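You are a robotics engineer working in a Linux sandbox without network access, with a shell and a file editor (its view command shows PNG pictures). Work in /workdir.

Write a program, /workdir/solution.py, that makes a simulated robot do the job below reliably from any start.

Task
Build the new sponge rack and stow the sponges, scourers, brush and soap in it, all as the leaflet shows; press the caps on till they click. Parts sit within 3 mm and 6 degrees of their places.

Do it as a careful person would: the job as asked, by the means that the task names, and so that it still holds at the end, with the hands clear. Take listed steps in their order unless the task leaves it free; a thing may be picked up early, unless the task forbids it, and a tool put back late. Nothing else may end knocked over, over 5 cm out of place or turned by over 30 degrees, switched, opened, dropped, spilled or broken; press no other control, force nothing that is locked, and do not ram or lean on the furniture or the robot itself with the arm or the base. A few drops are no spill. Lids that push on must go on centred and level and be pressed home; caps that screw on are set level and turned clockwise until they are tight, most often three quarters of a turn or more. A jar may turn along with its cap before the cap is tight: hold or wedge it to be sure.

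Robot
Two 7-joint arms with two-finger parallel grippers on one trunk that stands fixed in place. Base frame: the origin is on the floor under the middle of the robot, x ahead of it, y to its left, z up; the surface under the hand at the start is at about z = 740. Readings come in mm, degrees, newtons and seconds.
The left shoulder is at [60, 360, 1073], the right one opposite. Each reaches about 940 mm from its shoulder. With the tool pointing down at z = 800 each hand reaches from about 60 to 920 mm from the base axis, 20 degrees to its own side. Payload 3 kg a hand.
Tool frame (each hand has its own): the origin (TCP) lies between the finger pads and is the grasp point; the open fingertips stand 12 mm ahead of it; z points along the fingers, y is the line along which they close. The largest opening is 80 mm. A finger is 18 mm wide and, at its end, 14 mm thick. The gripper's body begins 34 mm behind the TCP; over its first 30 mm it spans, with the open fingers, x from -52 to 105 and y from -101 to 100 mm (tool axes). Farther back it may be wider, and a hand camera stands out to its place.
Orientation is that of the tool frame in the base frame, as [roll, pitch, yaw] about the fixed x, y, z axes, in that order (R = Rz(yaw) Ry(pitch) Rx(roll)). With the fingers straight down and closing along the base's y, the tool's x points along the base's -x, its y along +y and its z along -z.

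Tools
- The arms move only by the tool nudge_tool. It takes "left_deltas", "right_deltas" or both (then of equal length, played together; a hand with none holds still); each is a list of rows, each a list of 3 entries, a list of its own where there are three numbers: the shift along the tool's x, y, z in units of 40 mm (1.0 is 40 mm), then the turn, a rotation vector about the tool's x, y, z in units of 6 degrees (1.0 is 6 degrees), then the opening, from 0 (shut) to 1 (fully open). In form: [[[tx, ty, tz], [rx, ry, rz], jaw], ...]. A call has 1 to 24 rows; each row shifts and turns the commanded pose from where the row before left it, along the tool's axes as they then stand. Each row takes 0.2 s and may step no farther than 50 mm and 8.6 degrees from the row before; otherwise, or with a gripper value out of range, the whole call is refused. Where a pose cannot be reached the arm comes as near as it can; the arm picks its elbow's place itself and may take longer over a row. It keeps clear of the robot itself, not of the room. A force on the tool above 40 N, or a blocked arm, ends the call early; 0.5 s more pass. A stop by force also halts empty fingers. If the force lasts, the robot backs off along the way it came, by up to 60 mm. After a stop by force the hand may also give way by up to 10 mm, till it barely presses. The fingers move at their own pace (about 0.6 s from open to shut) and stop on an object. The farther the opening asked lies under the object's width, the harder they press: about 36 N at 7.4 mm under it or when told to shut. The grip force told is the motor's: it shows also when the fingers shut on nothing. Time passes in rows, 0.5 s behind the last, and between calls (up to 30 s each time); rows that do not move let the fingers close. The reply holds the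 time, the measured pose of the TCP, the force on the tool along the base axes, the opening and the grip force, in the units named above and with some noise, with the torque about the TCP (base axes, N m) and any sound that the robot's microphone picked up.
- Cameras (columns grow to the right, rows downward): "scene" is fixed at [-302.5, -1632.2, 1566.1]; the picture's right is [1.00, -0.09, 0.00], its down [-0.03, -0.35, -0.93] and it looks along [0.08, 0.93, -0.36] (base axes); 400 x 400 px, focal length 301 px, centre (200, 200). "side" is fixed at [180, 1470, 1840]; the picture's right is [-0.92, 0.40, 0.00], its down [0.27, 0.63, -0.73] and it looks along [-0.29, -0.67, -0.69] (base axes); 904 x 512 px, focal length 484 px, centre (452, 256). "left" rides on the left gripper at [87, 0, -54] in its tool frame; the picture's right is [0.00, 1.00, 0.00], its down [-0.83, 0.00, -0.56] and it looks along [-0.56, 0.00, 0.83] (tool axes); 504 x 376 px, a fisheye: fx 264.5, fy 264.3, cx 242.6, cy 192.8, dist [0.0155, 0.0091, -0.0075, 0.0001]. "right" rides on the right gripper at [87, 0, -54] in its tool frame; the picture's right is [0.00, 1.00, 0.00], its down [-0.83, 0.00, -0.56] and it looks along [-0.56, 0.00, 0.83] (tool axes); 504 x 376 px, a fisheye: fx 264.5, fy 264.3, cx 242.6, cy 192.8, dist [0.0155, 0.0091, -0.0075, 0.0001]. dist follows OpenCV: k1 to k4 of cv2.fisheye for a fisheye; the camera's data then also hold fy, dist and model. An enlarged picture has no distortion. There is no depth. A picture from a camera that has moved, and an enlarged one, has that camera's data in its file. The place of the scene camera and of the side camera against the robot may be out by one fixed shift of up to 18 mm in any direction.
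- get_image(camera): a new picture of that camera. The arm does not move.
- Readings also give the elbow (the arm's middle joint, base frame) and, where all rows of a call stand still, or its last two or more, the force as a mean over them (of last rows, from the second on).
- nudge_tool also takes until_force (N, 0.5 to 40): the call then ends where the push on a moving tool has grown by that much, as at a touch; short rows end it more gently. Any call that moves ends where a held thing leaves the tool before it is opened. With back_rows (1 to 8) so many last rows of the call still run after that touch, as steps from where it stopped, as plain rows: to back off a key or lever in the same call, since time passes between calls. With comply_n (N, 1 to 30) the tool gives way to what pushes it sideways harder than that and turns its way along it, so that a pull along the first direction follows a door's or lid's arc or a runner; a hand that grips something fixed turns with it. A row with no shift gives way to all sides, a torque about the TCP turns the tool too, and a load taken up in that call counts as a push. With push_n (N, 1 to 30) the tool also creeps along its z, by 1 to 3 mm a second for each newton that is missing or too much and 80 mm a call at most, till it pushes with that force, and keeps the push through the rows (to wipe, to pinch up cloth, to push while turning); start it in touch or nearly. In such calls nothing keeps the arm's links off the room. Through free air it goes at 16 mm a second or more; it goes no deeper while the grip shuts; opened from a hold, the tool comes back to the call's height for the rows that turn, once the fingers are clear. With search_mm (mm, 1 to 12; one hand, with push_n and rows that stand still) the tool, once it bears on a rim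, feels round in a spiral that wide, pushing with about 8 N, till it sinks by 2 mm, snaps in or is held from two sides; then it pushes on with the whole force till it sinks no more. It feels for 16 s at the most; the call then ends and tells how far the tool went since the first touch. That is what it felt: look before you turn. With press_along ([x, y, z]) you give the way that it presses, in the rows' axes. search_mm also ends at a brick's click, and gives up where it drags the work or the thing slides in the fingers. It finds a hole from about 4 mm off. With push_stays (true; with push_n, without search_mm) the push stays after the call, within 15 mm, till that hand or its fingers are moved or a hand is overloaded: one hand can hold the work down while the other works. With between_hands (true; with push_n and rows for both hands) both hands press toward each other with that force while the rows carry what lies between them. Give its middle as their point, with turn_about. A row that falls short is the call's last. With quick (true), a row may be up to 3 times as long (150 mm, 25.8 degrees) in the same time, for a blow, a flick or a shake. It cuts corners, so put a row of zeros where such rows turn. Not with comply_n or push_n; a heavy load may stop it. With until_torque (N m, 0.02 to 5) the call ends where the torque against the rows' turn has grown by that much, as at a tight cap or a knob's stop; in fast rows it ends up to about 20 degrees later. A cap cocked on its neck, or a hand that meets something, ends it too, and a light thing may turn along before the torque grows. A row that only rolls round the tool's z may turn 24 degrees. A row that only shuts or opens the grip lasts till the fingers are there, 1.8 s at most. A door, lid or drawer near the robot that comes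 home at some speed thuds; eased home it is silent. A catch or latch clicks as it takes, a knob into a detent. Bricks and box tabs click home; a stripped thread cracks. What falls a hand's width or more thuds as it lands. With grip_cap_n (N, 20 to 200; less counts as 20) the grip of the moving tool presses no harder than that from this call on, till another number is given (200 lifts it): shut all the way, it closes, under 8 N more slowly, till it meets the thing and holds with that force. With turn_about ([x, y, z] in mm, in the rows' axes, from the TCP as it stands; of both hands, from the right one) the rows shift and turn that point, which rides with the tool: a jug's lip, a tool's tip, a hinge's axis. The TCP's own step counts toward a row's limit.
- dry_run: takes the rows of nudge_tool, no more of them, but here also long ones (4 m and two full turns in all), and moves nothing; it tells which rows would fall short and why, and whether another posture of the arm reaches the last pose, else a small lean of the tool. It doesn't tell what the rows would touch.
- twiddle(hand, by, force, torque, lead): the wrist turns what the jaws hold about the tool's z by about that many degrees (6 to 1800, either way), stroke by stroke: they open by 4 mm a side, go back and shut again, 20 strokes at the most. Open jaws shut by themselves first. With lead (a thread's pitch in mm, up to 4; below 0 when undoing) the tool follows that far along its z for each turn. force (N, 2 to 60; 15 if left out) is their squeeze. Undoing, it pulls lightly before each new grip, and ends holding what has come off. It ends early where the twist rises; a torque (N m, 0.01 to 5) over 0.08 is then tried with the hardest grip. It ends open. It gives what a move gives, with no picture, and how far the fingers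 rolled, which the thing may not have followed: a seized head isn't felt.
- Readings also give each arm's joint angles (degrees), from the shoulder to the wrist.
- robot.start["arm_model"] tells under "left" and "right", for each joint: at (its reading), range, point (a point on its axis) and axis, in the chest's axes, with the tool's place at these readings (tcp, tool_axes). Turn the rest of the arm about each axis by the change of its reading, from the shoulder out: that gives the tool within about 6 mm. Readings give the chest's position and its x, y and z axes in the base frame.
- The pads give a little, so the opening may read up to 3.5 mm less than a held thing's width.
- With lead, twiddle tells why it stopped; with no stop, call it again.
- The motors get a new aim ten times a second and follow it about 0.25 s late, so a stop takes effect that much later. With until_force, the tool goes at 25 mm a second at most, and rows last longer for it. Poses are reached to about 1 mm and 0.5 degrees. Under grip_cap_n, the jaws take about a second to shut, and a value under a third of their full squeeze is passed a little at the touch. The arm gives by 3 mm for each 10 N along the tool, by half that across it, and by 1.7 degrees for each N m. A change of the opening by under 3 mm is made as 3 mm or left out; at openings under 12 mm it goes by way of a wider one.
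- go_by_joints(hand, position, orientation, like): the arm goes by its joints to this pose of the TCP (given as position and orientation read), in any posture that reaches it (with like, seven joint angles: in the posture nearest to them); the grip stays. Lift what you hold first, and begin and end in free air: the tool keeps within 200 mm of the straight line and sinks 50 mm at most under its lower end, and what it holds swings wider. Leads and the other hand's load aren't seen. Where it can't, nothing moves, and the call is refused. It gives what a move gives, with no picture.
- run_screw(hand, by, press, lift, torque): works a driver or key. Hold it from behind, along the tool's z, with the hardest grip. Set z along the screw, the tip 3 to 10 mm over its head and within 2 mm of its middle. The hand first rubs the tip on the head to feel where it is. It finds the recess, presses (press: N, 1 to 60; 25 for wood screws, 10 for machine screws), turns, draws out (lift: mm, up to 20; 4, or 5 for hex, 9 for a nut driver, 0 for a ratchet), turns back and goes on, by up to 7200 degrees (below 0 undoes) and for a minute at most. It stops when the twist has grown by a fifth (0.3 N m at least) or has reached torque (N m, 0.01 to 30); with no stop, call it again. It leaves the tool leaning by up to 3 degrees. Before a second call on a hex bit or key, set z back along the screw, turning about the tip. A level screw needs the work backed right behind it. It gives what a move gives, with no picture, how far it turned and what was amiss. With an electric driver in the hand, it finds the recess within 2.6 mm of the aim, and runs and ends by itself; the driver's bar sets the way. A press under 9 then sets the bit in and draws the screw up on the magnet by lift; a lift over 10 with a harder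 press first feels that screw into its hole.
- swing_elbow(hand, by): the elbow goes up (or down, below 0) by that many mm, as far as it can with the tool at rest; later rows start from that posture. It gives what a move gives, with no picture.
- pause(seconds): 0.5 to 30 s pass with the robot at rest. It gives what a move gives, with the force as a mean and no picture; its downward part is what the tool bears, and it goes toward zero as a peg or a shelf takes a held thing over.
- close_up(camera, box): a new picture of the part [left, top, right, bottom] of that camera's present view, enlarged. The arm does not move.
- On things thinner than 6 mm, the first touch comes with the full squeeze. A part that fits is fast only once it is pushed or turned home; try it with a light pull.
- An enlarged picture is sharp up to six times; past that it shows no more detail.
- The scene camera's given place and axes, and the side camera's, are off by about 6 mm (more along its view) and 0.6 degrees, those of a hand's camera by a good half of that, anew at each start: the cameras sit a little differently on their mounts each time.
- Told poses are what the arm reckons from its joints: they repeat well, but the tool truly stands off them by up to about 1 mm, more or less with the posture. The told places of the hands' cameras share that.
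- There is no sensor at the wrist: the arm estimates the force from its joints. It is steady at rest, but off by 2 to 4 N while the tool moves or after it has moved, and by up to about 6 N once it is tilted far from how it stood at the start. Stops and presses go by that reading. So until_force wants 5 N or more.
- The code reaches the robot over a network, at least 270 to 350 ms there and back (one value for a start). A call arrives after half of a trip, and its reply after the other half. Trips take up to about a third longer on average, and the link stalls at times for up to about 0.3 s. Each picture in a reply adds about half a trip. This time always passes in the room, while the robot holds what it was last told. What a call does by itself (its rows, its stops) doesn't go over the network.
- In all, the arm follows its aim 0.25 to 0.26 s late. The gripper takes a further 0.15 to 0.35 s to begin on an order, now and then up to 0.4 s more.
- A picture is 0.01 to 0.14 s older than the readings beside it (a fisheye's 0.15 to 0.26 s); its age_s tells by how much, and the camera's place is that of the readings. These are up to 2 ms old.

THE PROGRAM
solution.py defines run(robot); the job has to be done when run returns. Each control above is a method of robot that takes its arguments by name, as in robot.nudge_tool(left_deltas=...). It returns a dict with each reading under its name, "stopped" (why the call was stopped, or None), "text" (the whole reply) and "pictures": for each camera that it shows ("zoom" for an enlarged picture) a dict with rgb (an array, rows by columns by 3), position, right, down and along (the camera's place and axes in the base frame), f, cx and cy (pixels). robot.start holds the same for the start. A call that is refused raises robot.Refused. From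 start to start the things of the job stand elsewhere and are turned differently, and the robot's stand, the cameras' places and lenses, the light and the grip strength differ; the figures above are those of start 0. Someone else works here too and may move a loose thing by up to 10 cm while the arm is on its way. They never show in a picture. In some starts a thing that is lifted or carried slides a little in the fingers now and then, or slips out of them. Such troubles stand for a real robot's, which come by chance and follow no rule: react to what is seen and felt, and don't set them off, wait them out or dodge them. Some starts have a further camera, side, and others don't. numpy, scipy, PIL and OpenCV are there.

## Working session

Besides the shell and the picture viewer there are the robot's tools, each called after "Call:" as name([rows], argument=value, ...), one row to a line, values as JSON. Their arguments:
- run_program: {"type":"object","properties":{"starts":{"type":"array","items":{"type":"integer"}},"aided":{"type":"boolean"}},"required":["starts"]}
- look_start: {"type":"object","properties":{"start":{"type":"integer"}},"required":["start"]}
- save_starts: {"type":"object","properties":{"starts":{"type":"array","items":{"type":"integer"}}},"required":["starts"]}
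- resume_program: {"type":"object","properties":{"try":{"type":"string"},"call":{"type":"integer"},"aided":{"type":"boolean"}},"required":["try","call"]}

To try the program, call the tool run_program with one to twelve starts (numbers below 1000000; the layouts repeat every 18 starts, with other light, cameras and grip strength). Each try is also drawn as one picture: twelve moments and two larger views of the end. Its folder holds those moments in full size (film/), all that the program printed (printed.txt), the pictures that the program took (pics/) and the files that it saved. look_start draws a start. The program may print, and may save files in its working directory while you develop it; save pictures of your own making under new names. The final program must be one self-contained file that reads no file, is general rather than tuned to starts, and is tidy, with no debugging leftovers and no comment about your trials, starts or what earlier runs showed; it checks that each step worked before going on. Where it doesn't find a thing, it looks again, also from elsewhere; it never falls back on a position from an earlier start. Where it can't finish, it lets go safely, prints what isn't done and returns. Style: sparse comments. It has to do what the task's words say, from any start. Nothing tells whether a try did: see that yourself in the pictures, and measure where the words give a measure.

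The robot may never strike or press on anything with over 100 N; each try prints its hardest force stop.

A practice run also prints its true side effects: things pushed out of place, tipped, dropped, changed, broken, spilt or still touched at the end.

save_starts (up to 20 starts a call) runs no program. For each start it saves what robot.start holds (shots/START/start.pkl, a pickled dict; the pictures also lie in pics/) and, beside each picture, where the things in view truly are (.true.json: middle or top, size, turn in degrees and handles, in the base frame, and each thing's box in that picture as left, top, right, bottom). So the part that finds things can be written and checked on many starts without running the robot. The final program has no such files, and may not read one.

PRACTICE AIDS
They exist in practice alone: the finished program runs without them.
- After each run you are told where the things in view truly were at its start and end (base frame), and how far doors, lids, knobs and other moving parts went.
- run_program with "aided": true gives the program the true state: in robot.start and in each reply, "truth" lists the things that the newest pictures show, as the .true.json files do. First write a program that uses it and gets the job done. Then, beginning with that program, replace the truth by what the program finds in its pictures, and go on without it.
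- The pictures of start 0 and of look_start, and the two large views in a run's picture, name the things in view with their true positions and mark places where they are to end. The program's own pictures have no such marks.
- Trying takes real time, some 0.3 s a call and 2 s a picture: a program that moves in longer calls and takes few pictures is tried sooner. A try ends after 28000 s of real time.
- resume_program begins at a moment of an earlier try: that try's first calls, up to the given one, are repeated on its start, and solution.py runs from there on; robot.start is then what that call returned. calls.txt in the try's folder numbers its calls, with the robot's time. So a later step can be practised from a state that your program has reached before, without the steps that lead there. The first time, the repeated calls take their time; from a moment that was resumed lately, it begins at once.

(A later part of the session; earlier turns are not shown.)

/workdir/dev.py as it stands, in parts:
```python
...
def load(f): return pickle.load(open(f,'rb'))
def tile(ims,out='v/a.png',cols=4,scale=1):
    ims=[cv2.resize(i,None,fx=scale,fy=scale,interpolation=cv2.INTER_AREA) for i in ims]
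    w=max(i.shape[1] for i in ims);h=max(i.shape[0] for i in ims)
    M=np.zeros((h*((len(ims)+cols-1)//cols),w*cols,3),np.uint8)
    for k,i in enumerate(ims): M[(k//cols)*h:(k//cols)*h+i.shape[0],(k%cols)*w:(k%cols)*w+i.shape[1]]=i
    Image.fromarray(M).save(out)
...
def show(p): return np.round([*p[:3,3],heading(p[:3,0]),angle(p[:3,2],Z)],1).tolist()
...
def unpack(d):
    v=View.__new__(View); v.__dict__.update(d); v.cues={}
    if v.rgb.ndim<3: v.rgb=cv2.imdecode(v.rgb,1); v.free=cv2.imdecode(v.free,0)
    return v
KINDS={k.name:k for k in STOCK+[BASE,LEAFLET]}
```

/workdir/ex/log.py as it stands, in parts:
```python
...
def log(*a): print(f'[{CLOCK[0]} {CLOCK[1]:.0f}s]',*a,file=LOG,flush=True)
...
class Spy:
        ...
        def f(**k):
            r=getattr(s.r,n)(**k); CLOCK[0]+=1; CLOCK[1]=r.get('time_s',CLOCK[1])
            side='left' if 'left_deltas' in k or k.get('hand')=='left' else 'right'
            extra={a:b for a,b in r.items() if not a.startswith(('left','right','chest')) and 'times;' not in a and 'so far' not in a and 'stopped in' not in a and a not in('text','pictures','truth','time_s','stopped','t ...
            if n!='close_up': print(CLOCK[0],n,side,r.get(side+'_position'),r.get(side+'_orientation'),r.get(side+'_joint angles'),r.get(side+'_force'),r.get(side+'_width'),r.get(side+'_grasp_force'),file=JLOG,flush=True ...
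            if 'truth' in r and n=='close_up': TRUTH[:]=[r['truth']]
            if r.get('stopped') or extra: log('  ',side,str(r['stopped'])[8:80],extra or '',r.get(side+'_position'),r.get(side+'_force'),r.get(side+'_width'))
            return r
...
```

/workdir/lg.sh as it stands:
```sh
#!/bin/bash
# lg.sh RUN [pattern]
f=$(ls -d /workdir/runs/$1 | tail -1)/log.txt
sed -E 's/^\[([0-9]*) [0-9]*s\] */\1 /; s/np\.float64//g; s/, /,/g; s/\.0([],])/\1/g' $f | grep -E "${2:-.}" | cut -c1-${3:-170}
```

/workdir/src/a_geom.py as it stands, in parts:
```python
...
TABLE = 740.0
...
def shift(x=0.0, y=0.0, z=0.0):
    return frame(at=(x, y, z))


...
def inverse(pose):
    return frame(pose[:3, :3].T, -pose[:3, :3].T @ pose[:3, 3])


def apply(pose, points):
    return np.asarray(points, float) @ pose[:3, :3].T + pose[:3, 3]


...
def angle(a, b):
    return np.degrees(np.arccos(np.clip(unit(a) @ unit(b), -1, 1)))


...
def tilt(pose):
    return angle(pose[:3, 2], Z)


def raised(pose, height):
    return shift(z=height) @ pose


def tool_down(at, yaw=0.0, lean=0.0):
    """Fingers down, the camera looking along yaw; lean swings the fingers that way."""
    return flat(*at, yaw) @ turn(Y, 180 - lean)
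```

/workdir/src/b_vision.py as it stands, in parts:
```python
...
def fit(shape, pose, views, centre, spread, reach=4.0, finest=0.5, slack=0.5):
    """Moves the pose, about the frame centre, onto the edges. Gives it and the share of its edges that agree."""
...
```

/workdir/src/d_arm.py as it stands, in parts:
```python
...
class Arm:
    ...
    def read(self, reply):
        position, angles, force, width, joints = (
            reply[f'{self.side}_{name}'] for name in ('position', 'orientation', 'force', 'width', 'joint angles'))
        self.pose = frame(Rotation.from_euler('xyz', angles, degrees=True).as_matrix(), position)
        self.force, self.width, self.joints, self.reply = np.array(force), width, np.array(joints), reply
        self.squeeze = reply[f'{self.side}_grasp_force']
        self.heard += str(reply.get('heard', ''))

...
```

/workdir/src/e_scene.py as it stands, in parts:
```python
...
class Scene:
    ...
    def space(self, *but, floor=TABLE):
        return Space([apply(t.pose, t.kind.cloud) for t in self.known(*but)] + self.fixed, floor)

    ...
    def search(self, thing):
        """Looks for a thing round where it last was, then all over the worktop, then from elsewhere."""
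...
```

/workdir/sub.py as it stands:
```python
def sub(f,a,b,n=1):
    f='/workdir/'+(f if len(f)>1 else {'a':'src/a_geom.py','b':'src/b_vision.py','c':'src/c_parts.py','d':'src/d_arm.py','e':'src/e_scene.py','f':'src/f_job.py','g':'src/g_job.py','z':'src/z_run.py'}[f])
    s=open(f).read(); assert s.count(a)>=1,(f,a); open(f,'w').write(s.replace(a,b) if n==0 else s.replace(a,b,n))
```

```bash
cd /workdir && cat > t29.py <<'E'
import glob,re,os,sys
import numpy as np
name=sys.argv[1]
for r in sorted(glob.glob('runs/019*')+glob.glob('runs/02*')):
    if not os.path.exists(r+'/joints.txt'): continue
    J={}
    for l in open(r+'/joints.txt'):
        m=re.findall(r'\[(.*?)\]',l)
        if len(m)==4: J[int(l.split()[0])]=(eval(m[0]),eval(m[3]))
    L=open(r+'/log.txt').read().split('\n'); out=[]; cur=None
    for l in L:
        m=re.match(r'\[(\d+) ',l)
        if not m: continue
        c=int(m[1])
        if re.search(f'plan {name}',l): sl=re.search(r'slant (\S+)',l)[1]; det='DETOUR' in l
        if re.search(f'grip (SLID )?{name}',l): cur=(cur or [])+['|']
        elif cur is not None and 'force on the tool' in l: cur.append(J[c][0][2])
        elif cur is not None and 'release' in l:
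            z=float(re.search(r'thing \[.*?, .*?, (.*?),',l)[1]); dz=z-J[c][0][2]
            if z>765 or 'post' in name: out.append(f"{sl} "+''.join(x if x=='|' else ' %.0f'%(x+dz) for x in cur[2:])+f" =>{z:.0f} F{J[c][1][2]:.0f}")
            cur=None
    print(r[5:].replace('_start','_'),' ; '.join(out))
E
python t29.py cap
```

```text
019_11 
019_12 0->90  899 =>899 F4
019_16 0->90  900 =>900 F-0 ; 0->0  900 =>900 F2
019_4 
019_5 
019_6 0->0  900 =>900 F2 ; 0->0  901 =>901 F8
021_10 0->0  900 =>900 F2 ; 0->0  =>901 F10
021_13 15->75  900 =>900 F1
021_14 
021_7 0->0  900 =>900 F2 ; 0->0  901 =>901 F11
021_8 0->0  =>898 F6
021_9 0->0  900 =>900 F0 ; 15->105  899 =>899 F2
022_13 15->55  =>765 F-1 ; 0->90  899 =>899 F2 ; 30->40  =>766 F3 ; 0->90  901 =>901 F9
022_14 0->0  =>898 F5 ; 0->90  900 =>900 F14
022_15 
022_17 
022_22 45->45  =>901 F5 ; 30->30  900 =>900 F-1
022_23 0->0  900 =>900 F2 ; 15->15  900 =>900 F1
022_24 0->0  =>900 F8 ; 15->15  900 =>900 F3
022_8 0->0  899 =>899 F2
023_15 0->90  901 =>901 F1 ; 0->0  901 =>901 F9
023_17 0->0  =>900 F5 ; 15->15  =>899 F5
023_19 
023_21 0->0  900 =>900 F1 ; 0->0  900 =>900 F1
023_29 0->0  900 =>900 F2 ; 0->0  901 =>901 F2
023_30 
023_34 0->90  901 =>901 F2 ; 15->15  900 =>900 F2
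023_8 0->90  =>898 F6 ; 0->0  900 =>899 F10 ; 0->0  898 =>898 F1
024_36 15->15  =>900 F6 ; 45->45  900 =>900 F1
024_37 
024_38 15->15  =>900 F9 ; 45->45  900 =>900 F2
024_40 45->45  908 =>901 F7
024_43 15->15  902 =>901 F12 ; 0->0  =>899 F10
024_45 45->45  900 =>900 F1 ; 0->0  901 =>901 F1
024_46 0->0 | 900 =>900 F1 ; 0->0  901 =>900 F6
024_48 
```

```bash
cd /workdir && cat > p.py <<'E'
from sub import sub
sub('f','''            found.append((cost, tool_down(point, yaw, lean), 3 + back, width))''','''            found.append((cost, tool_down(point, yaw, lean), back, width))''')
sub('f','''(90, -90), (6, 9.5, 13, 15)):
            found.append((70 + 2 * back,''','''(90, -90), (3, 6.5, 10, 12)):
            found.append((76 + 2 * back,''')
sub('f','''        tool = pose @ grip @ shift(z=-back)
''','''        tool = pose @ grip @ shift(z=-3)
''')
sub('f','''            corner = 9 * abs(tool[2, 0]) + (back - 12) * (1 + tool[2, 2])    # how much deeper a slanted fingertip reaches
            yield cost + 0.4 * slant + 60 * abs(tool[2, 1]), inverse(pose) @ raised(tool, corner * lying), width''',
'''            corner = 9 * (abs(tool[2, 0]) - tool[2, 2] - 1)    # how much deeper a slanted fingertip reaches
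            tool = raised(tool, back + corner) if lying else tool @ shift(z=-back)
            yield cost + 0.4 * slant + 60 * abs(tool[2, 1]), inverse(pose) @ tool, width''')
sub('e','''    def space(self, *but, floor=TABLE):''','''    def space(self, *but, floor=TABLE - GRAZE):''')
sub('e','''for h in half + 4), (0,))))''','''for h in half + 4), (-GRAZE,))))''')
sub('e','''@dataclass(eq=False)
class Thing:''','''GRAZE = 1.5     # the fingers may come that much nearer to the table and the mats than to other things


@dataclass(eq=False)
class Thing:''')
sub('g','''            for force in (8, 12, 12) if depth else (7,):''','''            for force in (8, 12, 12) if depth > 15 else (7,):''')
sub('g','''np.clip(depth - 8, 4.5, 10)''','''np.clip(0.6 * depth, 4.5, 10)''')
sub('g','''            spread = [kind.soft, 0.3,''','''            spread = [kind.soft or angle(view.eye - thing.centre, Z) < 35, 0.3,''')
E
python p.py; ./lg.sh 024_start37 . 150 | awk '/INJECT drop tall/{f=1} f' | grep -v "== adv" | head -70
```

```text
(no output)
```

```bash
cd /workdir && ./lg.sh 024_start37 'INJECT|TROUB|SEARCH|thud' 130 | head -40
```

```text
0 INJECT plan ['brush basket','blue sponge','scourer']
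210 TROUBLE in pick the left arm stands badly for carrying the drip pan
533 INJECT drop blue sponge [490.4,-149,795.4,86.6,0.1]
535 TROUBLE in advance injected drop
536 SEARCH blue sponge
656 SEARCH short post
729 left  {'heard': 'thud'} [571.5,-6.1,945] [-0.4,-0.3,0.2] 22.4
734 SEARCH tall post
789 SEARCH tall post
810 SEARCH short post
869 SEARCH tall post
931 TROUBLE in advance no hand can bring the tall post to its place
944 TROUBLE in advance no hand can bring the tall post to its place
956 SEARCH tall post
1006 TROUBLE in pick the fingers have no proper hold of the tall post
1028 TROUBLE in pick the fingers have no proper hold of the tall post
1045 TROUBLE in pick the tall post is no longer where it was
1066 TROUBLE in pick the fingers have no proper hold of the tall post
1093 TROUBLE in pick the fingers have no proper hold of the tall post
1109 TROUBLE in pick the tall post is no longer where it was
1130 TROUBLE in pick the fingers have no proper hold of the tall post
1147 TROUBLE in pick the tall post is no longer where it was
1170 TROUBLE in pick the fingers have no proper hold of the tall post
1170 TROUBLE in finish the tall post will not go into its place
```

```bash
cd /workdir && ./lg.sh 024_start37 'post' 170 | awk '$1>=250 && $1<=340' | grep -E "SITS|MISS|refine|release"; echo; ./lg.sh 024_start37 . 190 | awk '$1>=640 && $1<=815'
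```

```text
262 refine short post [405.6,143.3,749.2,-2,0] 0.67 [-0,0.4,0.1] f48
266 refine short post [405.1,143.9,750.4,-2.1,0] 0.72 [-0.5,0.5,1.1] f49
266 refine short post [405.5,143.5,749.7,-2,0] 0.68 [0.4,-0.4,-0.6] f50
287 refine short post [524.4,234.1,747.3,-0.1,0] 0.76 [-1,0.4,0.5] f54
287 SITS short post [-0.4,0.4] 0.4 0.0
305 refine short post [405.7,52.6,748.1,-1.5,0] 0.71 [0.3,-0.7,-1] f66
309 refine short post [404.5,53,749.3,-1.6,0] 0.81 [-1.2,0.4,1.2] f67
309 refine short post [405.3,52.8,748.6,-1.4,0] 0.74 [0.8,-0.1,-0.7] f68
330 refine short post [525.8,-34,744.7,0.5,0] 0.72 [-0.2,-0.3,-0.9] f72
330 SITS short post [0,0.1] 0.1 0.0

641 release [-1.8 -1.   8.9] width 15.2 thing [526.2,233.3,800.6,-0,0.1]
645 == advance tall post 1
649 refine tall post [526,233.5,800.1,-0,0] 0.73 [-0.3,0,-0.5] f176
649 SITS tall post [0.4,-0.8] 0.6 0.0
649 == advance tall post 0
651 fit soap 0.63 [0.5,0.9,-0] [0,-0,0] f177
651 fit cap 0.52 [-0.1,0.1,0] [0,0,-0] f178
651 fit scourer 0.52 [-0.2,0.5,0] [0,0,0] f179
651 fit tall post 0.76 [0,-0,-0] [-0,0,-0] f180
651 plan tall post left  slant 0->0 yaw -46->-45 grip [0,0,79] open 36 22 goal [525,-33.6,799.7,-0.1,0] 0.1s
656 refine short post [524.6,-33.6,747.4,0.5,0] 0.38 [-0.4,0,0.8] f181
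656 SEARCH short post
668 cand short post [[405.8,50.2,747.7,-0.3,10.8],[400.3,-9.4,746.5,-0.2,7.5],[478.8,-46.8,747.2,-0.3,2.3]] 1s
672 refine short post [400.8,51.4,746.5,-0.9,8.5] 0.24 [4.5,-0,-1] f182
676 refine short post [402,-7.7,744.6,0.2,7.1] 0.41 [1.8,3.3,-1.9] f183
680 refine short post [477.1,-40.1,744.5,1.8,16.8] 0.25 [3.1,-4,-4.3] f184
680 cand short post [[424,-50.9,751,176.6,90.2],[392.7,138.7,750.6,84.6,86.5]] 1s
685 refine short post [426.6,-49.9,743.8,179.1,90] 0.34 [1,1.1,-7.1] f185
690 refine short post [393.9,140.2,745.7,87.6,90] 0.31 [1.5,3.4,-7.1] f186
690 cand short post [[531.3,-34.5,747.2,-0.3,4.8],[490.9,-7.3,775,-1.7,5],[557.8,-5.9,746.3,0.4,1.7]] 1s
690 rearrange left [-49,-20,89,154,15,22,57]
692 rearranged left [24,-22,6,137,2,64,59]
697 refine short post [531,-33.4,746.1,-0.3,4.5] 0.50 [-0.1,0.9,-1.1] f187
701 refine short post [491.5,-10.6,772.5,-1.4,7] 0.34 [-1.2,1.2,-2.7] f188
705 refine short post [546.9,-5.8,748.3,0.9,20.9] 0.56 [2.8,-0.9,-0.3] f189
709 refine tall post [406.1,-6.6,749.7,-0.7,0] 0.74 [1.2,0.7,1.5] f190
709 plan tall post left  slant 0->0 yaw -46->-45 grip [0,0,79] open 36 22 goal [572.5,-6.8,800.6,-0.1,0] 0.1s
713 refine tall post [404.8,-6.2,750.1,-0.7,0] 0.63 [-1.3,0.4,0.5] f191
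713 refine tall post [405.8,-6.6,749.7,-0.7,0] 0.69 [0.9,-0.4,-0.5] f192
716 fit tall post 0.77 [-0.2,-0.2,0] [0,-0,0] f193
720 picked width 15.6 17.4
721 TRUE tall post in tool [-0.4,-0.5,25.6] est [-1.1,0,26.2] -90.0 1
721 grip tall post [0.6] best 0.60 [0,0,-0.1] [0.4,-0.4,-0] f194
723 TRUE tall post in tool [-0.5,-0.5,25.9] est [-1.1,0,26.2] -89.0 1
723 grip tall post [0.65] best 0.65 [0,0,-0.3] [0.2,-0.2,-0] f195
726 release [-0.9  0.3  3.8] width 15.2 thing [572.9,-6.8,799.3,-0.1,0.3]
729 left  {'heard': 'thud'} [571.5,-6.1,945] [-0.4,-0.3,0.2] 22.4
730 == advance tall post 1
734 refine tall post [570.2,-6.6,802.5,-0.3,2.6] 0.31 [-0,-0.3,3.1] f196
734 SEARCH tall post
746 cand tall post [[427.1,46.1,746,-0.7,4.3],[428.1,-6.9,748.5,0.2,4.7],[428.5,155.2,748.4,0.2,4.7]] 1s
751 refine tall post [429.6,61.9,747.3,-0.6,19] 0.22 [-1.5,-1.5,-1.5] f197
755 refine tall post [406.6,-6.1,754.6,0.2,26.9] 0.19 [-1.4,1.4,0.4] f198
759 refine tall post [431,173.5,750.9,1.4,21] 0.31 [1.6,0.5,-0.9] f199
759 cand tall post [[614.5,-87.9,746.7,-93.4,85.2],[403.6,148.9,756.8,-0.2,92.9],[699,-91.9,753.8,-95.3,89.7]] 1s
763 refine tall post [614.7,-88,741,-97.8,80.1] 0.34 [0.8,0.8,-1] f200
765 rearrange left [-70,18,100,150,-4,33,-86]
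767 rearranged left [30,-21,6,136,2,65,-86]
769 refine tall post [403.9,148.1,756.5,-0.1,92.5] 0.29 [0.3,-0.8,0.2] f201
775 refine tall post [699,-87,753.4,-89.8,90] 0.14 [-0.3,-0.3,-0.7] f202
775 cand tall post [[491.7,65.6,747.1,0.4,2.6],[561.7,149.1,774.2,0.3,1.4],[561.9,86.5,774.7,-0.1,2.1]] 2s
775 rearrange left [75,51,-46,84,25,54,58]
777 rearranged left [32,-6,6,121,1,65,67]
781 refine tall post [513.8,67,754.2,0.2,22.8] 0.50 [-1.1,0.5,2.9] f203
781 MISS tall post [-79.6,72.2] 56.6 22.8
783 fit soap 0.68 [0.6,0.4,-0] [-0,0,-0] f204
783 fit scourer 0.64 [-0,0.2,0] [0,0,0] f205
783 fit tall post 0.19 [0.3,-0,-0] [-0,-0,0] f206
783 fit short post 0.47 [0.6,0.2,0] [0,-0,0] f207
789 refine tall post [492,65.4,749.9,0.5,0] 0.29 [-0.9,-0,-0.1] f208
789 SEARCH tall post
801 cand tall post [[475.1,200.9,747.1,0,5.9],[427.3,50.1,748.1,0,3.3],[520,-46.9,745.3,0.1,1.1]] 1s
806 refine tall post [493.1,199.6,745.6,0.2,13.7] 0.56 [0.1,-0.5,-2.7] f209
806 plan tall post left  slant 14->0 yaw -11->-10 grip [0,0,79] open 36 22 goal [572.5,-6.8,800.6,-0.1,0] 0.1s
810 refine short post [537.9,-4.7,755.7,0.7,40] 0.43 [1.2,-0.6,1.4] f210
810 SEARCH short post
```

```bash
cd /workdir && python - <<'E'
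from dev import *
ims=[np.array(Image.open(f'runs/024_start37/f{n:03d}.jpg')) for n in (181,189,203,209)]
tile(ims,cols=2,scale=0.9)
E
./lg.sh 024_start48 . 170 | awk '/INJECT drop/{f=1} f' | grep -vE "== adv|TRUE|rearr" | head -50; cat shares.py
```

```text
271 INJECT drop short post [441.4,370.7,796.6,-2.1,0.1]
273 TROUBLE in advance injected drop
275 SEARCH short post
287 cand short post [[405.7,344.8,747.2,0.7,5],[456.6,443.8,747.4,-0.1,1.5],[406.3,395.8,747.1,-0.2,2.9]] 1s
291 refine short post [404.5,343.2,745.2,1.1,12] 0.50 [-1.2,2.8,-2.6] f47
293 fit sponge basket 0.81 [0.6,1.8,0.4] [-0,-0,0.1] f48
293 fit brush basket 0.82 [0.1,1.7,1.4] [0,-0,0] f49
293 fit tall post 0.95 [0.4,0.8,-0.1] [0,0,0] f50
293 fit short post 0.68 [0.5,-0.4,0] [-0,0,0] f51
293 fit short post 0.88 [0.5,0.9,-0.1] [-0,-0,0] f52
295 fit tall post 0.93 [-0.2,0.7,0] [0,-0,0] f53
295 plan short post left  slant 26->30 yaw -39->-40 grip [1,-1,42] open 24 22 goal [506.5,437.3,746,0,0] 1.1s
299 refine base [506.3,303.8,740.2,-90,0] 0.46 [-0.2,0.5,1.2] f54
304 refine short post [404.1,342,744.5,1,13.4] 0.52 [-0.2,-0.3,-0.9] f55
304 plan short post left  slant 14->15 yaw -41->-41 grip [1,-1,42] open 24 22 goal [506.2,437.8,747.2,0,0] 0.9s
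308 refine short post [404.6,340.9,746.2,0.6,15] 0.24 [2,-0.5,1.4] f56
308 TROUBLE in pick the short post is no longer where it was
314 refine drip pan [506.2,303.1,746.6,89.6,0] 0.88 [0.8,0,1.1] f57
314 SITS drip pan [-0.1,-0.8] 0.5 0.4
316 fit sponge basket 0.75 [0.3,0,0] [-0,-0,0.1] f58
316 fit tall post 0.94 [0.1,-0.3,0] [0,0,0] f59
316 fit short post 0.72 [0.4,0,0] [0,-0,-0] f60
316 fit short post 0.92 [0,-0.4,0.1] [0,0,-0] f61
318 fit brush basket 0.69 [-0.3,-0.1,0.6] [0,-0,0.1] f62
320 fit tall post 0.90 [-0.6,-0.3,-0] [0,-0,0] f63
320 plan short post left  slant 34->45 yaw -70->-56 grip [1,-2,41] open 44 22 goal [506.2,437.8,747.2,15,0] 1.0s
324 refine base [506.3,303.1,740,-89.9,0] 0.47 [-0,-0.7,-0.1] f64
328 refine short post [405.5,343.2,746.6,0.8,8.7] 0.52 [1.1,-1.7,2.6] f65
328 plan short post left  slant 9->0 yaw -117->-118 grip [0,-0,42] open 24 22 goal [506.1,437.1,747,0.1,0] 0.4s
333 refine short post [407.5,348.7,745.8,0.9,0] 0.15 [0.8,0.2,-0.4] f66
333 TROUBLE in pick the short post is no longer where it was
336 fit sponge basket 0.78 [-0.5,0.8,0.1] [-0,-0,0.1] f67
336 fit tall post 0.89 [-0.3,0.2,-0] [-0,-0,-0] f68
336 fit short post 0.39 [-0.2,0.2,-0] [0,-0,0] f69
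336 fit short post 0.92 [-0.3,0.3,-0] [-0,-0,0] f70
338 fit brush basket 0.71 [-0.8,1,0.5] [0,-0,0] f71
340 fit tall post 0.92 [-0.9,0.4,-0] [0,-0,0] f72
340 plan short post left  slant 39->45 yaw -58->-58 grip [1,-2,41] open 44 22 goal [506.1,437.1,747,0.1,0] 1.1s
344 refine base [506.4,304.3,739.6,-90,0] 0.43 [0.2,1.2,-0.5] f73
348 refine short post [407.9,336.8,747.6,-0.8,26.5] 0.41 [4.1,4,-2.3] f74
348 SEARCH short post
360 cand short post [[405.4,345.2,749.1,-1.1,1.2],[325.7,506.7,747,-0.6,1.1],[440.2,494.6,747.3,0.2,3]] 1s
364 refine short post [405,345.3,745.8,-0.9,6.4] 0.59 [3.6,0,-3.6] f75
364 plan short post left  slant 6->0 yaw 49->50 grip [0,0,42] open 29 22 goal [506.4,438.3,746.6,0,0] 0.5s
368 refine short post [406.4,346.6,745.3,-0.9,4.8] 0.27 [-0.1,0.4,-0.3] f76
368 TROUBLE in pick the short post is no longer where it was
373 fit sponge basket 0.75 [0.6,-0,-0.1] [-0,-0,0.2] f77
373 fit tall post 0.94 [0.4,-0.4,0] [-0,-0,-0] f78
373 fit short post 0.51 [0.1,-0.3,0] [-0,0,-0] f79
373 fit short post 0.85 [0.4,-0.5,0.1] [0,0,-0] f80
import glob,re,sys,collections
D=collections.defaultdict(list)
for pat in sys.argv[1:]:
  for f in sorted(glob.glob(f'runs/{pat}/log.txt')):
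    L=open(f).read().split('\n')
    for i,l in enumerate(L):
        m=re.search(r'refine (.*?) \[.*?\] (\d\.\d\d)',l)
        if m:
            nxt=L[i+1]; tag='placed' if 'SITS' in nxt or 'MISS' in nxt else 'lost' if 'SEARCH' in nxt else 'other'
            D[m[1],tag].append(float(m[2]))
        m=re.search(r'\] +(fit|grip)( SLID)? ([a-z ]+?) \[?(\d\.\d+)',l)
        if m and m[3]!='other': D[m[3],m[1]].append(float(m[4]))
import numpy as np
for k in sorted({k for k,_ in D}):
    print('%-14s'%k,' | '.join('%s n%d %s med %.2f'%(t,len(D[k,t]),sorted(D[k,t])[:3],np.median(D[k,t])) for t in ('placed','other','fit','grip') if D[k,t]).replace('0.','.'))
```

View /workdir/v/a.png

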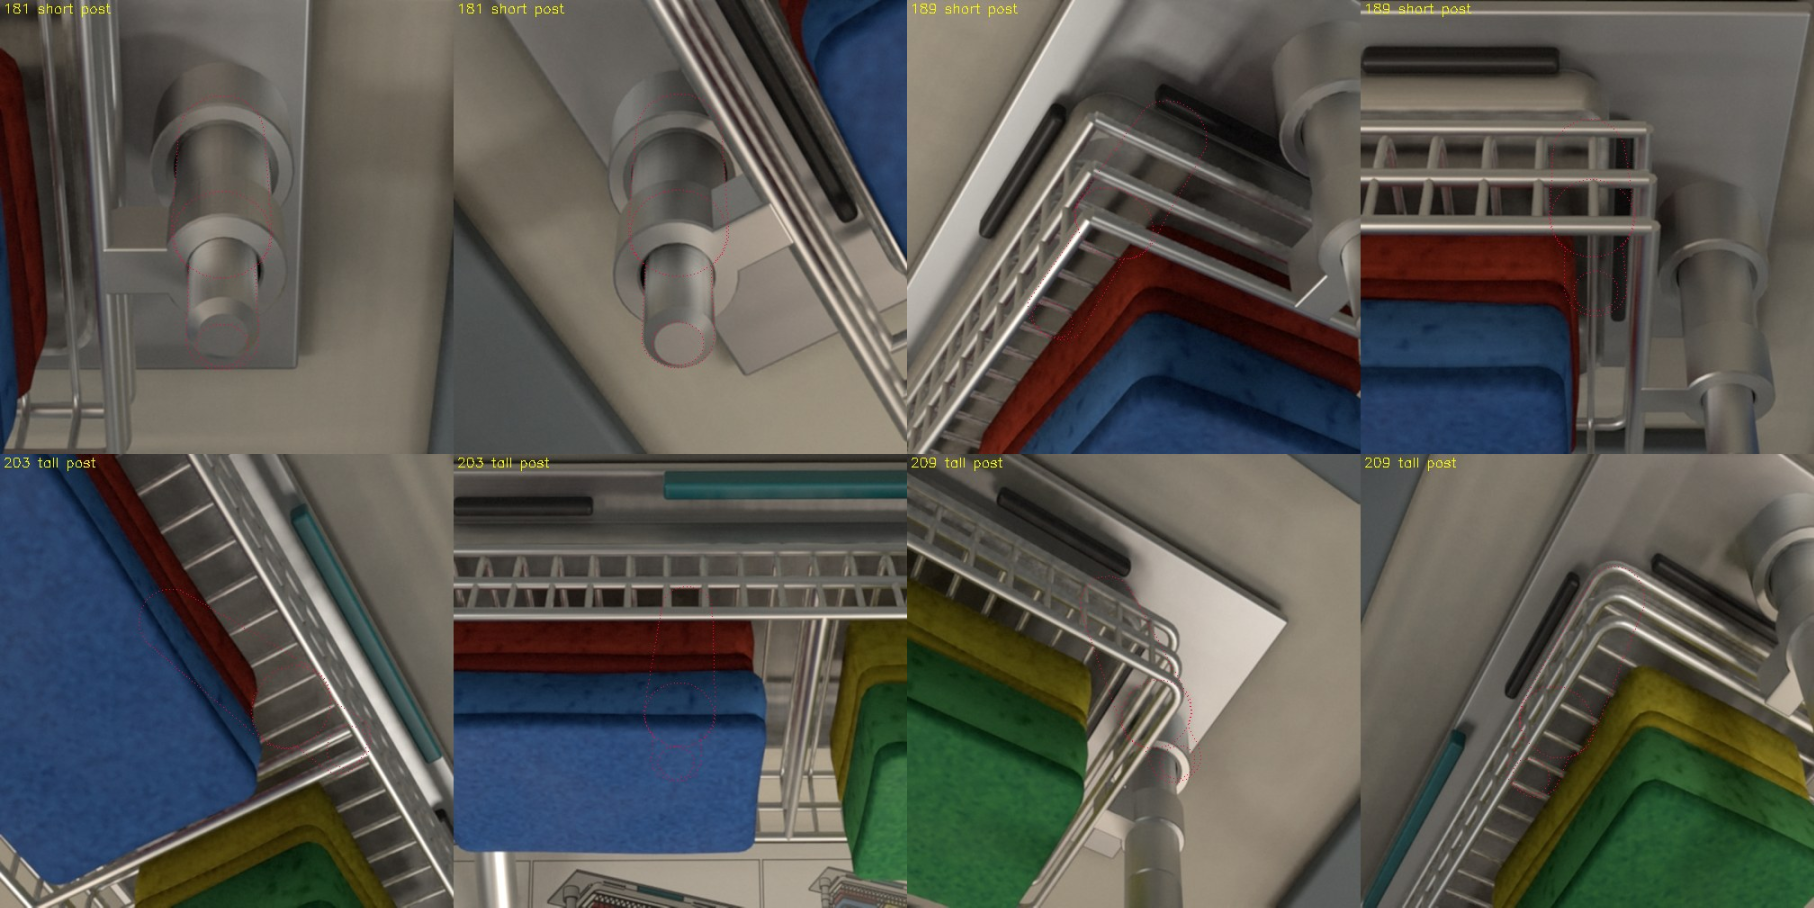

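```bash
cd /workdir && sed -n '150,392p' src/b_vision.py; python shares.py '023*' '024*'
```

```text
        return self.add('body', points, cue)

    def rim(self, points, facing=None, cue='edge'):
        return self.add('rim', points, cue, facing)

    def wire(self, a, b, radius, cue='light'):
        ends = np.vstack([ring(radius, z, 8) for z in (0, norm(np.subtract(b, a)))])
        return self.add('wire', apply(shift(*a) @ swing(Z, np.subtract(b, a)), ends), cue)

    def only(self, parts):
        other = Shape()
        for ids, *rest in self.parts[parts]:
            other.add(rest[0], self.points[ids], *rest[1:])
        return other

    def squeezed(self, axis, factor):
        other = copy.copy(self)
        other.points = self.points - np.outer(self.points @ axis, axis) * (1 - factor)
        return other

    def cloud(self, step=4.0):
        """Points all over the thing."""
        spots = []
        for ids, kind, _, _ in self.parts:
            corners = self.points[ids]
            if kind == 'rim':
                faces = np.stack([corners[:-1], corners[1:], corners[1:]], 1)
            else:
                faces = corners[ConvexHull(corners, qhull_options='QJ').simplices]
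            for face in faces:
                t = np.linspace(0, 1, int(norm(face - np.roll(face, 1, 0)).max() / step * 1.5) + 2)
                u, v = (k.ravel() for k in np.meshgrid(t, t))
                spots.append((np.column_stack([u, v, 1 - u - v]) @ face)[u + v <= 1.001])
        spots = np.vstack(spots)
        spots = spots[np.argsort(-norm(spots - spots.mean(0)))]
        return spots[np.unique(np.floor(spots / step), axis=0, return_index=True)[1]]

    def edges(self, view, pose, spacing, masked=True):
        """Spots on the visible edges, as (vertex, vertex, share), their cues and their outward normals."""
        pixels = view.project(apply(pose, self.points))
        eye = apply(inverse(pose), view.eye)
        hulls = {k: ids[cv2.convexHull(np.float32(pixels[ids]), clockwise=True, returnPoints=False)[:, 0]]
                 for k, (ids, kind, _, _) in enumerate(self.parts) if kind != 'rim'}
        bodies = {k: norm(self.points[ids].mean(0) - eye) for k, (ids, kind, _, _) in enumerate(self.parts) if kind == 'body'}
        found = []
        for k, (ids, kind, cue, facing) in enumerate(self.parts):
            if cue is None or (facing is not None and unit(eye - self.points[ids[0]]) @ facing < 0.15):
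                continue
            line = ids if kind == 'rim' else np.append(hulls[k], hulls[k][0])
            steps = np.diff(pixels[line], axis=0)
            length = np.append(0, np.cumsum(norm(steps) + 1e-9))
            at = np.arange(spacing / 2, length[-1], max(spacing, length[-1] / 600))
            i = np.searchsorted(length, at) - 1
            share = (at - length[i]) / (length[i + 1] - length[i])
            spots = pixels[line[i]] + steps[i] * share[:, None]
            keep = view.shows(spots) if masked else np.ones(len(spots), bool)
            for other, distance in bodies.items() if kind == 'body' else ():
                if other != k and (distance < bodies[k] or self.parts[other][2] == cue):
                    keep &= ~inside(pixels[hulls[other]], spots)
            if keep.any():
                found.append((line[i][keep], line[i + 1][keep], share[keep], cue, outward(steps[i])[keep]))
        return found


def outward(steps):
    return unit(steps)[:, ::-1] * [-1, 1]


def inside(hull, spots):
    sides = outward(np.roll(hull, -1, 0) - hull)
    return (spots @ sides.T - (sides * hull).sum(1)).max(1, initial=-1e9) < 1.5


class Match:
    """For spots on a shape's edges, the picture's edge within reach (mm)."""

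    def __init__(self, shape, pose, view, reach, spacing=7):
        self.shape, self.view = shape, view
        found = shape.edges(view, pose, spacing) or [(np.zeros(0, int), np.zeros(0, int), np.zeros(0), 'dark', np.zeros((0, 2)))]
        self.a, self.b, self.share, self.normals = (np.concatenate([part[k] for part in found]) for k in (0, 1, 2, 4))
        cues = np.concatenate([[part[3]] * len(part[0]) for part in found])
        points = self.points(pose)
        spots, self.scale = view.project(points), view.scale(points)
        spans = reach * self.scale[:, None] + 2
        offsets = np.arange(-int(spans.max(initial=2)) - 1, int(spans.max(initial=2)) + 2.0)
        strength = np.zeros((len(spots), len(offsets)))
        for cue in set(cues):
            strength[cues == cue] = self.strength(cue, spots[cues == cue], self.normals[cues == cue], offsets)
        middle = strength[:, 1:-1]
        peaks = middle * (middle >= strength[:, :-2]) * (middle > strength[:, 2:]) * (abs(offsets[1:-1]) <= spans)
        rows, k = np.arange(len(spots)), (np.sqrt(peaks) * np.exp(-(offsets[1:-1] / spans) ** 2)).argmax(1)
        low, top, high = (strength[rows, k + d] for d in range(3))
        offset = offsets[k + 1] + np.clip((high - low) / (4 * top - 2 * low - 2 * high + 1e-9), -0.5, 0.5)
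        self.targets = spots + self.normals * offset[:, None]
        self.weights = np.clip(peaks[rows, k] / 0.035 - 0.15, 0, 1)

    def points(self, pose):
        a, b = self.shape.points[self.a], self.shape.points[self.b]
        return apply(pose, a + (b - a) * (self.share[:, None]))

    def strength(self, cue, spots, normals, offsets):
        along = normals[:, ::-1] * [1, -1]
        grid = spots[:, None] + normals[:, None] * np.arange(offsets[0] - 1, offsets[-1] + 2)[:, None]
        profile = sum(self.view.cue(cue, grid + along[:, None] * k) for k in (-3, -1.5, 0, 1.5, 3)) / 5
        fall = profile[:, :-2] - profile[:, 2:]
        return (norm(fall) / 1.7 if cue == 'edge' else np.maximum(fall, 0)) * self.view.shows(grid[:, 1:-1])

    def misfits(self, pose):
        return ((self.view.project(self.points(pose)) - self.targets) * self.normals).sum(1) / self.scale


def adjust(sights, spread, reach, finest, rounds=6):
    """Finds the numbers that draw shapes onto the pictures' edges; spread says how large each is likely to be.

    A sight is (shape, view, the shape's pose as a function of the numbers, the view's own likely offset).
    Gives the numbers and the share of the edges that agree, all sides of a shape counting alike.
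    """
    free, count = np.flatnonzero(spread), np.count_nonzero(spread)
    prior = np.diag(1 / np.concatenate([np.array(spread)[free], *[(slack, slack, 0.15) for *_, slack in sights]]) ** 2)
    v, own = np.zeros(len(spread)), np.zeros((len(sights), 3))
    for near in np.geomspace(reach, finest, rounds):
        misfits, slopes, weights, votes = [], [], [], []
        for k, (shape, view, place, _) in enumerate(sights):
            offset = shift(*view.pose[:3, :2] @ own[k, :2])
            match = Match(shape, offset @ place(v), view, near)
            misfit = match.misfits(offset @ place(v))
            slope = np.zeros((len(misfit), len(prior)))
            for column, step in enumerate(np.eye(len(v))[free]):
                slope[:, column] = (match.misfits(offset @ place(v + 0.01 * step)) - misfit) / 0.01
            slope[:, count + 3 * k:count + 3 * k + 3] = np.column_stack([match.normals, np.ones(len(misfit))])
            misfits.append(misfit + own[k, 2])
            slopes.append(slope)
            weights.append(match.weights)
            votes.append(evenly(match.normals))
        r, jacobian, weight, vote = map(np.concatenate, (misfits, slopes, weights, votes))
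        step = np.zeros(len(prior))
        for _ in range(6):
            weighted = jacobian.T * weight / (1 + (2 * (r + jacobian @ step) / near) ** 2) ** 1.5 / (0.4 + near) ** 2
            step = -np.linalg.solve(weighted @ jacobian + prior, weighted @ r + prior @ np.append(v[free], own))
        v[free] += step[:count]
        own += step[count:].reshape(-1, 3)
    return v, (weight * (abs(r + jacobian @ step) < finest)) @ vote / max(vote.sum(), 2.5)


def evenly(normals):
    """Weights by which a long straight edge counts for little more than a short one."""
    ways = np.round(heading(normals.T) / 45).astype(int) % 8
    return 1 / (np.bincount(ways, minlength=8)[ways] + 4)


def fit(shape, pose, views, centre, spread, reach=4.0, finest=0.5, slack=0.5):
    """Moves the pose, about the frame centre, onto the edges. Gives it and the share of its edges that agree."""
    def place(v):
        return varied(centre, v) @ inverse(centre) @ pose

    v, share = adjust([(shape, view, place, slack) for view in views], spread, reach, finest)
    return place(v), share


# ---------------------------------------------------------------- searching the worktop

CELL = 2.0
WORKTOP = np.array([[220.0, -560.0], [900.0, 900.0]])


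def grid(region, z, cell=CELL):
    x, y = np.meshgrid(*(np.arange(a, b, cell) for a, b in np.transpose(region)), indexing='ij')
    return np.dstack([x, y, np.full_like(x, z)])


def edge_maps(view, cue, pixels):
    """For 16 headings, where an edge that faces that way stands out in a plan of the picture."""
    plan = view.cue(cue, pixels, 0.3 * CELL * view.detail).reshape(*pixels.shape[:2], -1)
    gx, gy = np.gradient(plan, axis=(0, 1))
    seen = view.shows(pixels)
    maps = np.empty((16, *seen.shape), np.float32)
    for k, t in enumerate(np.arange(16, dtype=np.float32) * np.pi / 8):
        fall, across = -gx * np.cos(t) - gy * np.sin(t), norm(gx * np.sin(t) - gy * np.cos(t))
        fall = (norm(fall) if cue == 'edge' else fall[..., 0]) - across
        strength = np.clip(fall / (0.08 if cue == 'edge' else 0.05), 0, 1).astype(np.float32) * seen
        strength = cv2.GaussianBlur(cv2.dilate(strength, np.ones((3, 3))), (0, 0), 0.8)
        maps[k] = strength - 0.7 * cv2.blur(strength, (21, 21))
    return maps


def scan(shape, lies, views, region, count):
    """The poses in the region, among the given lies, that the views' edges speak for most, with their scores."""
    cells = grid(region, 0)
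    size = np.array(cells.shape[:2])
    scores = np.zeros((len(lies), *size), np.float32)
    heights = np.array([apply(lie, shape.points)[:, 2] for lie in lies])
    levels = np.round((heights.min(1) + heights.max(1)) / 4) * 2
    pad = int(max(norm(apply(lie, shape.points)[:, :2]).max() for lie in lies) / CELL + 0.4 * np.ptp(heights) / CELL) + 8
    for view, level in itertools.product(views, np.unique(levels)):
        seen = view.shows(view.project(cells + level * Z))
        if not seen.any():
            continue
        low, high = np.argwhere(seen).min(0), np.argwhere(seen).max(0) + 1
        pixels = view.project(grid(region[0] + CELL * np.array([low - pad, high + pad - 0.5]), level))
        maps = {cue: edge_maps(view, cue, pixels) for _, _, cue, _ in shape.parts if cue}
        lively = np.max([m.max(0) for cue, m in maps.items() if cue != 'edge' or len(maps) == 1], 0) > 0.5
        lively = cv2.blur(np.float32(lively), (pad, pad))[pad:-pad, pad:-pad] * pad > 1
        chosen = np.flatnonzero(levels == level)
        scores[chosen] -= 0.15 * seen
        tile = int(np.clip(14 * (view.eye[2] - level) / (np.ptp(heights[chosen[0]]) + 1), 40, 200) / CELL)
        for corner in itertools.product(*map(range, low, high, (tile, tile))):
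            (i, j), (m, n) = corner - low, np.minimum(tile, high - corner)
            if not lively[i:i + m, j:j + n].any():
                continue
            middle = cells[corner[0] + m // 2, corner[1] + n // 2]
            for k in chosen:
                marks = template(shape, shift(*middle) @ lies[k], view, level, middle, pad)
                scores[k, corner[0]:corner[0] + m, corner[1]:corner[1] + n] += sum(
                    weight * maps[cue][way, i + di:i + di + m, j + dj:j + dj + n] for weight, cue, way, di, dj in marks)
        if level == levels.max():
            view.cues.clear()
    best = scores.max(0)
    found, apart = [], max(7, pad // 5)
    while len(found) < count and best.max() > 0.08:
        i, j = np.unravel_index(best.argmax(), size)
        found.append((shift(*cells[i, j]) @ lies[scores[:, i, j].argmax()], best[i, j]))
        best[max(i - apart, 0):i + apart + 1, max(j - apart, 0):j + apart + 1] = 0
    return found


def template(shape, pose, view, level, origin, pad):
    """The shape's edges in a plan at that level, as (weight, cue, heading, cell, cell)."""
    pixels = view.project(apply(pose, shape.points))
    found = shape.edges(view, pose, np.ptp(pixels, axis=0).sum() / 24 + 1, masked=False)
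    if not found:
        return []
    a, b, share, normals = (np.concatenate([part[k] for part in found]) for k in (0, 1, 2, 4))
    spots = pixels[a] + (pixels[b] - pixels[a]) * share[:, None]
    at = view.on_plane(spots, level)
    out = view.on_plane(spots + normals, level) - at
    along = unit(view.on_plane(spots + normals[:, ::-1] * [1, -1], level) - at)
    out -= along * (out * along).sum(1, keepdims=True)
    places = np.clip(np.round((at - origin)[:, :2] / CELL).astype(int) + pad, 0, 2 * pad)
    weights = evenly(normals)
    cues = [part[3] for part in found for _ in part[0]]
    return list(zip((weights / weights.sum()).tolist(), cues, np.round(heading(out.T) / 22.5).astype(int) % 16, *places.T))


base           other n84 [.4, .41, .41] med .49
blue sponge    placed n19 [.69, .82, .82] med .89 | other n69 [.79, .8, .8] med .90 | fit n109 [.65, .66, .8] med 1.00 | grip n31 [.68, .69, .73] med .94
brush          placed n26 [.64, .65, .65] med .72 | other n69 [.68, .68, .68] med .77 | fit n100 [.57, .61, .64] med .90 | grip n31 [.49, .5, .6] med .82
brush basket   placed n13 [.56, .57, .58] med .62 | other n137 [.47, .51, .53] med .70 | fit n94 [.46, .51, .52] med .72 | grip n24 [.33, .36, .37] med .42
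cap            placed n54 [.62, .73, .75] med .93 | other n129 [.56, .56, .56] med .88 | fit n220 [.42, .45, .46] med .81 | grip n52 [.55, .58, .59] med .84
drip pan       placed n23 [.64, .73, .8] med .87 | other n90 [.31, .47, .66] med .92 | fit n47 [.18, .21, .4] med .60 | grip n40 [.41, .42, .47] med .68
green sponge   placed n26 [.73, .76, .76] med .83 | other n84 [.72, .76, .76] med .89 | fit n84 [.72, .75, .76] med 1.00 | grip n40 [.36, .55, .67] med .93
red sponge     placed n21 [.84, .87, .88] med .93 | other n74 [.0, .82, .83] med .94 | fit n48 [.0, .8, .81] med .96 | grip n33 [.81, .81, .93] med .96
scourer        placed n56 [.79, .81, .83] med .89 | other n132 [.58, .61, .64] med .95 | fit n255 [.23, .29, .31] med .67 | grip n62 [.39, .46, .58] med .81
short post     placed n30 [.57, .58, .61] med .72 | other n315 [.1, .14, .15] med .67 | fit n193 [.16, .18, .23] med .73 | grip n66 [.27, .45, .5] med .74
soap           placed n26 [.7, .7, .71] med .76 | other n65 [.18, .59, .6] med .80 | fit n155 [.31, .49, .52] med .76 | grip n34 [.31, .34, .36] med .59
sponge basket  placed n16 [.5, .52, .52] med .58 | other n155 [.49, .49, .49] med .61 | fit n112 [.53, .61, .62] med .74 | grip n27 [.35, .35, .38] med .48
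tall post      placed n28 [.5, .7, .72] med .81 | other n240 [.14, .14, .18] med .70 | fit n444 [.19, .24, .29] med .83 | grip n61 [.54, .56, .56] med .74
yellow sponge  placed n21 [.8, .81, .83] med .88 | other n85 [.06, .78, .82] med .93 | fit n66 [.01, .71, .71] med .97 | grip n36 [.67, .79, .89] med .97
```

```bash
cd /workdir && cat > t30.py <<'E'
from dev import *
import re
D=[]
for r in sorted(glob.glob('runs/02[234]*')):
    if not os.path.exists(r+'/log.txt'): continue
    for l in open(r+'/log.txt'):
        m=re.search(r'refine (\w+ post|cap) \[.*?\] (\d\.\d\d) .* f(\d+)$',l)
        if not m or float(m[2])<0.36: continue
        n=int(m[3]); name,pose,_,views=load(f'{r}/f{n:03d}.pkl')
        if len(views)!=2: continue
        if float(m[2])>0.72 and tilt(pose)<1 and n%4: continue
        views=[unpack(v) for v in views]; kind=KINDS[name]
        def sh(p): return fit(kind.shape,p,views,shift(*apply(p,kind.middle)),[0.3]*3+[0]*3,1.0,kind.rough)[1]
        c=[sh(shift(*w)@pose) for w in 2.5*np.array([(1,1,1),(1,-1,-1),(-1,1,-1),(-1,-1,1)])]
        D.append((r[5:],n,name,float(m[2]),sh(pose),c,show(pose)))
pickle.dump(D,open('/tmp/ch.pkl','wb')); print(len(D))
E
time python t30.py; python - <<'E'
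import pickle,numpy as np
D=pickle.load(open('/tmp/ch.pkl','rb'))
D.sort(key=lambda d:d[4]-np.mean(d[5]))
for d in D[:75]: print(d[0].replace('_start','_'),d[1],d[2],d[3],'%.2f'%d[4],'ch %.2f'%np.mean(d[5]),'d %.2f'%(d[4]-np.mean(d[5])),np.round(d[6]).astype(int)[[0,1,2,4]])
E
```

```text
477
024_37 247 tall post 0.39 0.36 ch 0.34 d 0.02 [482 137 752  22]
024_37 243 short post 0.6 0.44 ch 0.41 d 0.02 [571 118 775  71]
024_48 120 short post 0.36 0.36 ch 0.32 d 0.03 [505 446 748  24]
024_37 210 short post 0.43 0.39 ch 0.34 d 0.04 [538  -5 756  40]
024_37 229 tall post 0.4 0.33 ch 0.28 d 0.05 [534 211 748  25]
024_37 228 tall post 0.43 0.42 ch 0.36 d 0.06 [482 206 773   0]
024_37 230 tall post 0.47 0.33 ch 0.27 d 0.06 [577  81 757  24]
024_37 231 tall post 0.44 0.37 ch 0.31 d 0.07 [481 190 735  68]
024_37 219 short post 0.48 0.35 ch 0.28 d 0.07 [497 103 777  14]
024_37 237 short post 0.61 0.55 ch 0.48 d 0.07 [572 118 780  81]
023_19 90 short post 0.37 0.31 ch 0.24 d 0.07 [424 121 750   9]
024_37 203 tall post 0.5 0.40 ch 0.32 d 0.07 [514  67 754  23]
024_37 218 short post 0.42 0.42 ch 0.35 d 0.07 [502  39 775  17]
024_37 288 short post 0.54 0.58 ch 0.50 d 0.08 [572 112 775  67]
024_48 196 short post 0.43 0.43 ch 0.35 d 0.08 [338 613 747  15]
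024_37 244 tall post 0.49 0.45 ch 0.36 d 0.08 [565  73 825 139]
024_48 197 short post 0.46 0.47 ch 0.39 d 0.08 [337 609 741   0]
024_37 189 short post 0.56 0.53 ch 0.44 d 0.09 [547  -6 748  21]
024_37 221 tall post 0.5 0.48 ch 0.39 d 0.09 [493 202 748  14]
024_48 121 short post 0.39 0.39 ch 0.29 d 0.10 [507 160 740  19]
024_37 258 short post 0.52 0.53 ch 0.43 d 0.10 [572 112 777  71]
024_48 185 short post 0.44 0.46 ch 0.36 d 0.10 [320 535 764 103]
024_48 153 short post 0.42 0.30 ch 0.19 d 0.11 [408 402 748  19]
024_48 87 short post 0.37 0.26 ch 0.15 d 0.11 [411 400 744  20]
024_37 280 short post 0.59 0.56 ch 0.45 d 0.12 [567 112 766  52]
024_37 272 short post 0.54 0.54 ch 0.42 d 0.12 [567 112 767  52]
024_37 259 tall post 0.59 0.59 ch 0.47 d 0.12 [561  78 770   0]
023_21 190 short post 0.52 0.41 ch 0.28 d 0.12 [568 127 746   0]
024_37 220 short post 0.65 0.52 ch 0.39 d 0.12 [567 121 768  64]
024_37 209 tall post 0.56 0.55 ch 0.42 d 0.12 [493 200 746  14]
024_48 172 short post 0.51 0.52 ch 0.39 d 0.12 [318 531 755  90]
024_48 199 short post 0.47 0.48 ch 0.35 d 0.12 [416 601 750  16]
024_48 198 short post 0.49 0.48 ch 0.35 d 0.12 [342 611 753  22]
024_48 183 short post 0.54 0.53 ch 0.40 d 0.13 [322 534 768 110]
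024_37 238 tall post 0.57 0.53 ch 0.41 d 0.13 [562  84 807 117]
024_37 183 short post 0.41 0.29 ch 0.16 d 0.13 [402  -8 745   7]
024_38 203 short post 0.41 0.42 ch 0.29 d 0.13 [570   9 746   0]
024_37 303 tall post 0.66 0.65 ch 0.51 d 0.13 [561  75 774   0]
024_37 245 tall post 0.41 0.39 ch 0.26 d 0.13 [562  -3 754  23]
024_37 267 tall post 0.6 0.60 ch 0.46 d 0.14 [560  78 772   0]
024_37 224 tall post 0.36 0.36 ch 0.22 d 0.14 [480 242 744   5]
024_37 251 tall post 0.65 0.64 ch 0.51 d 0.14 [561  79 769   0]
024_37 309 tall post 0.64 0.64 ch 0.50 d 0.14 [561  76 773   0]
024_45 225 short post 0.44 0.44 ch 0.30 d 0.14 [512  79 747   0]
024_48 74 short post 0.41 0.39 ch 0.25 d 0.14 [408 337 748  26]
024_37 308 short post 0.62 0.61 ch 0.46 d 0.15 [569 108 802 110]
024_37 232 tall post 0.56 0.56 ch 0.41 d 0.15 [566  90 788  97]
024_48 164 short post 0.55 0.53 ch 0.38 d 0.15 [318 530 754  90]
023_8 202 short post 0.6 0.44 ch 0.29 d 0.15 [524 334 744   0]
022_8 127 short post 0.59 0.46 ch 0.30 d 0.15 [524  66 745   0]
023_8 216 short post 0.55 0.43 ch 0.27 d 0.15 [525  66 745   0]
022_14 173 short post 0.58 0.48 ch 0.32 d 0.16 [583  15 745   0]
024_48 144 short post 0.37 0.36 ch 0.21 d 0.16 [403 340 749  28]
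023_21 178 short post 0.56 0.43 ch 0.27 d 0.16 [577 395 746   0]
024_48 174 short post 0.54 0.53 ch 0.37 d 0.16 [318 532 755  90]
024_48 115 short post 0.36 0.37 ch 0.21 d 0.16 [402 258 739  21]
024_37 266 short post 0.57 0.58 ch 0.42 d 0.16 [567 112 767  53]
023_17 198 short post 0.52 0.41 ch 0.25 d 0.16 [524 -28 747   0]
024_37 181 short post 0.38 0.38 ch 0.22 d 0.16 [525 -34 747   0]
022_23 213 short post 0.57 0.43 ch 0.26 d 0.16 [556  13 746   0]
022_22 187 short post 0.55 0.46 ch 0.30 d 0.16 [576 -43 746   0]
024_40 246 short post 0.44 0.43 ch 0.27 d 0.17 [575 -44 746   0]
023_34 184 short post 0.6 0.45 ch 0.29 d 0.17 [521 -42 746   0]
022_8 126 short post 0.6 0.44 ch 0.27 d 0.17 [524 334 745   0]
023_8 113 short post 0.58 0.43 ch 0.26 d 0.17 [524 334 744   0]
023_8 114 short post 0.57 0.44 ch 0.27 d 0.17 [525  67 744   0]
022_24 199 short post 0.6 0.45 ch 0.27 d 0.17 [526 -24 746   0]
024_45 212 short post 0.45 0.45 ch 0.27 d 0.17 [511 348 746   0]
024_48 91 short post 0.45 0.46 ch 0.28 d 0.18 [510 446 744  24]
024_37 289 tall post 0.68 0.68 ch 0.50 d 0.18 [561  75 775   0]
023_29 189 short post 0.59 0.44 ch 0.26 d 0.18 [606 343 746   0]
022_23 201 short post 0.59 0.45 ch 0.27 d 0.18 [560 280 747   0]
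024_37 295 tall post 0.68 0.68 ch 0.50 d 0.18 [561  75 774   0]
024_46 176 short post 0.45 0.44 ch 0.26 d 0.18 [515 380 745   0]
023_29 203 short post 0.6 0.46 ch 0.28 d 0.18 [631  76 746   0]
real	0m58.365s
user	0m57.463s
sys	0m0.416s
```

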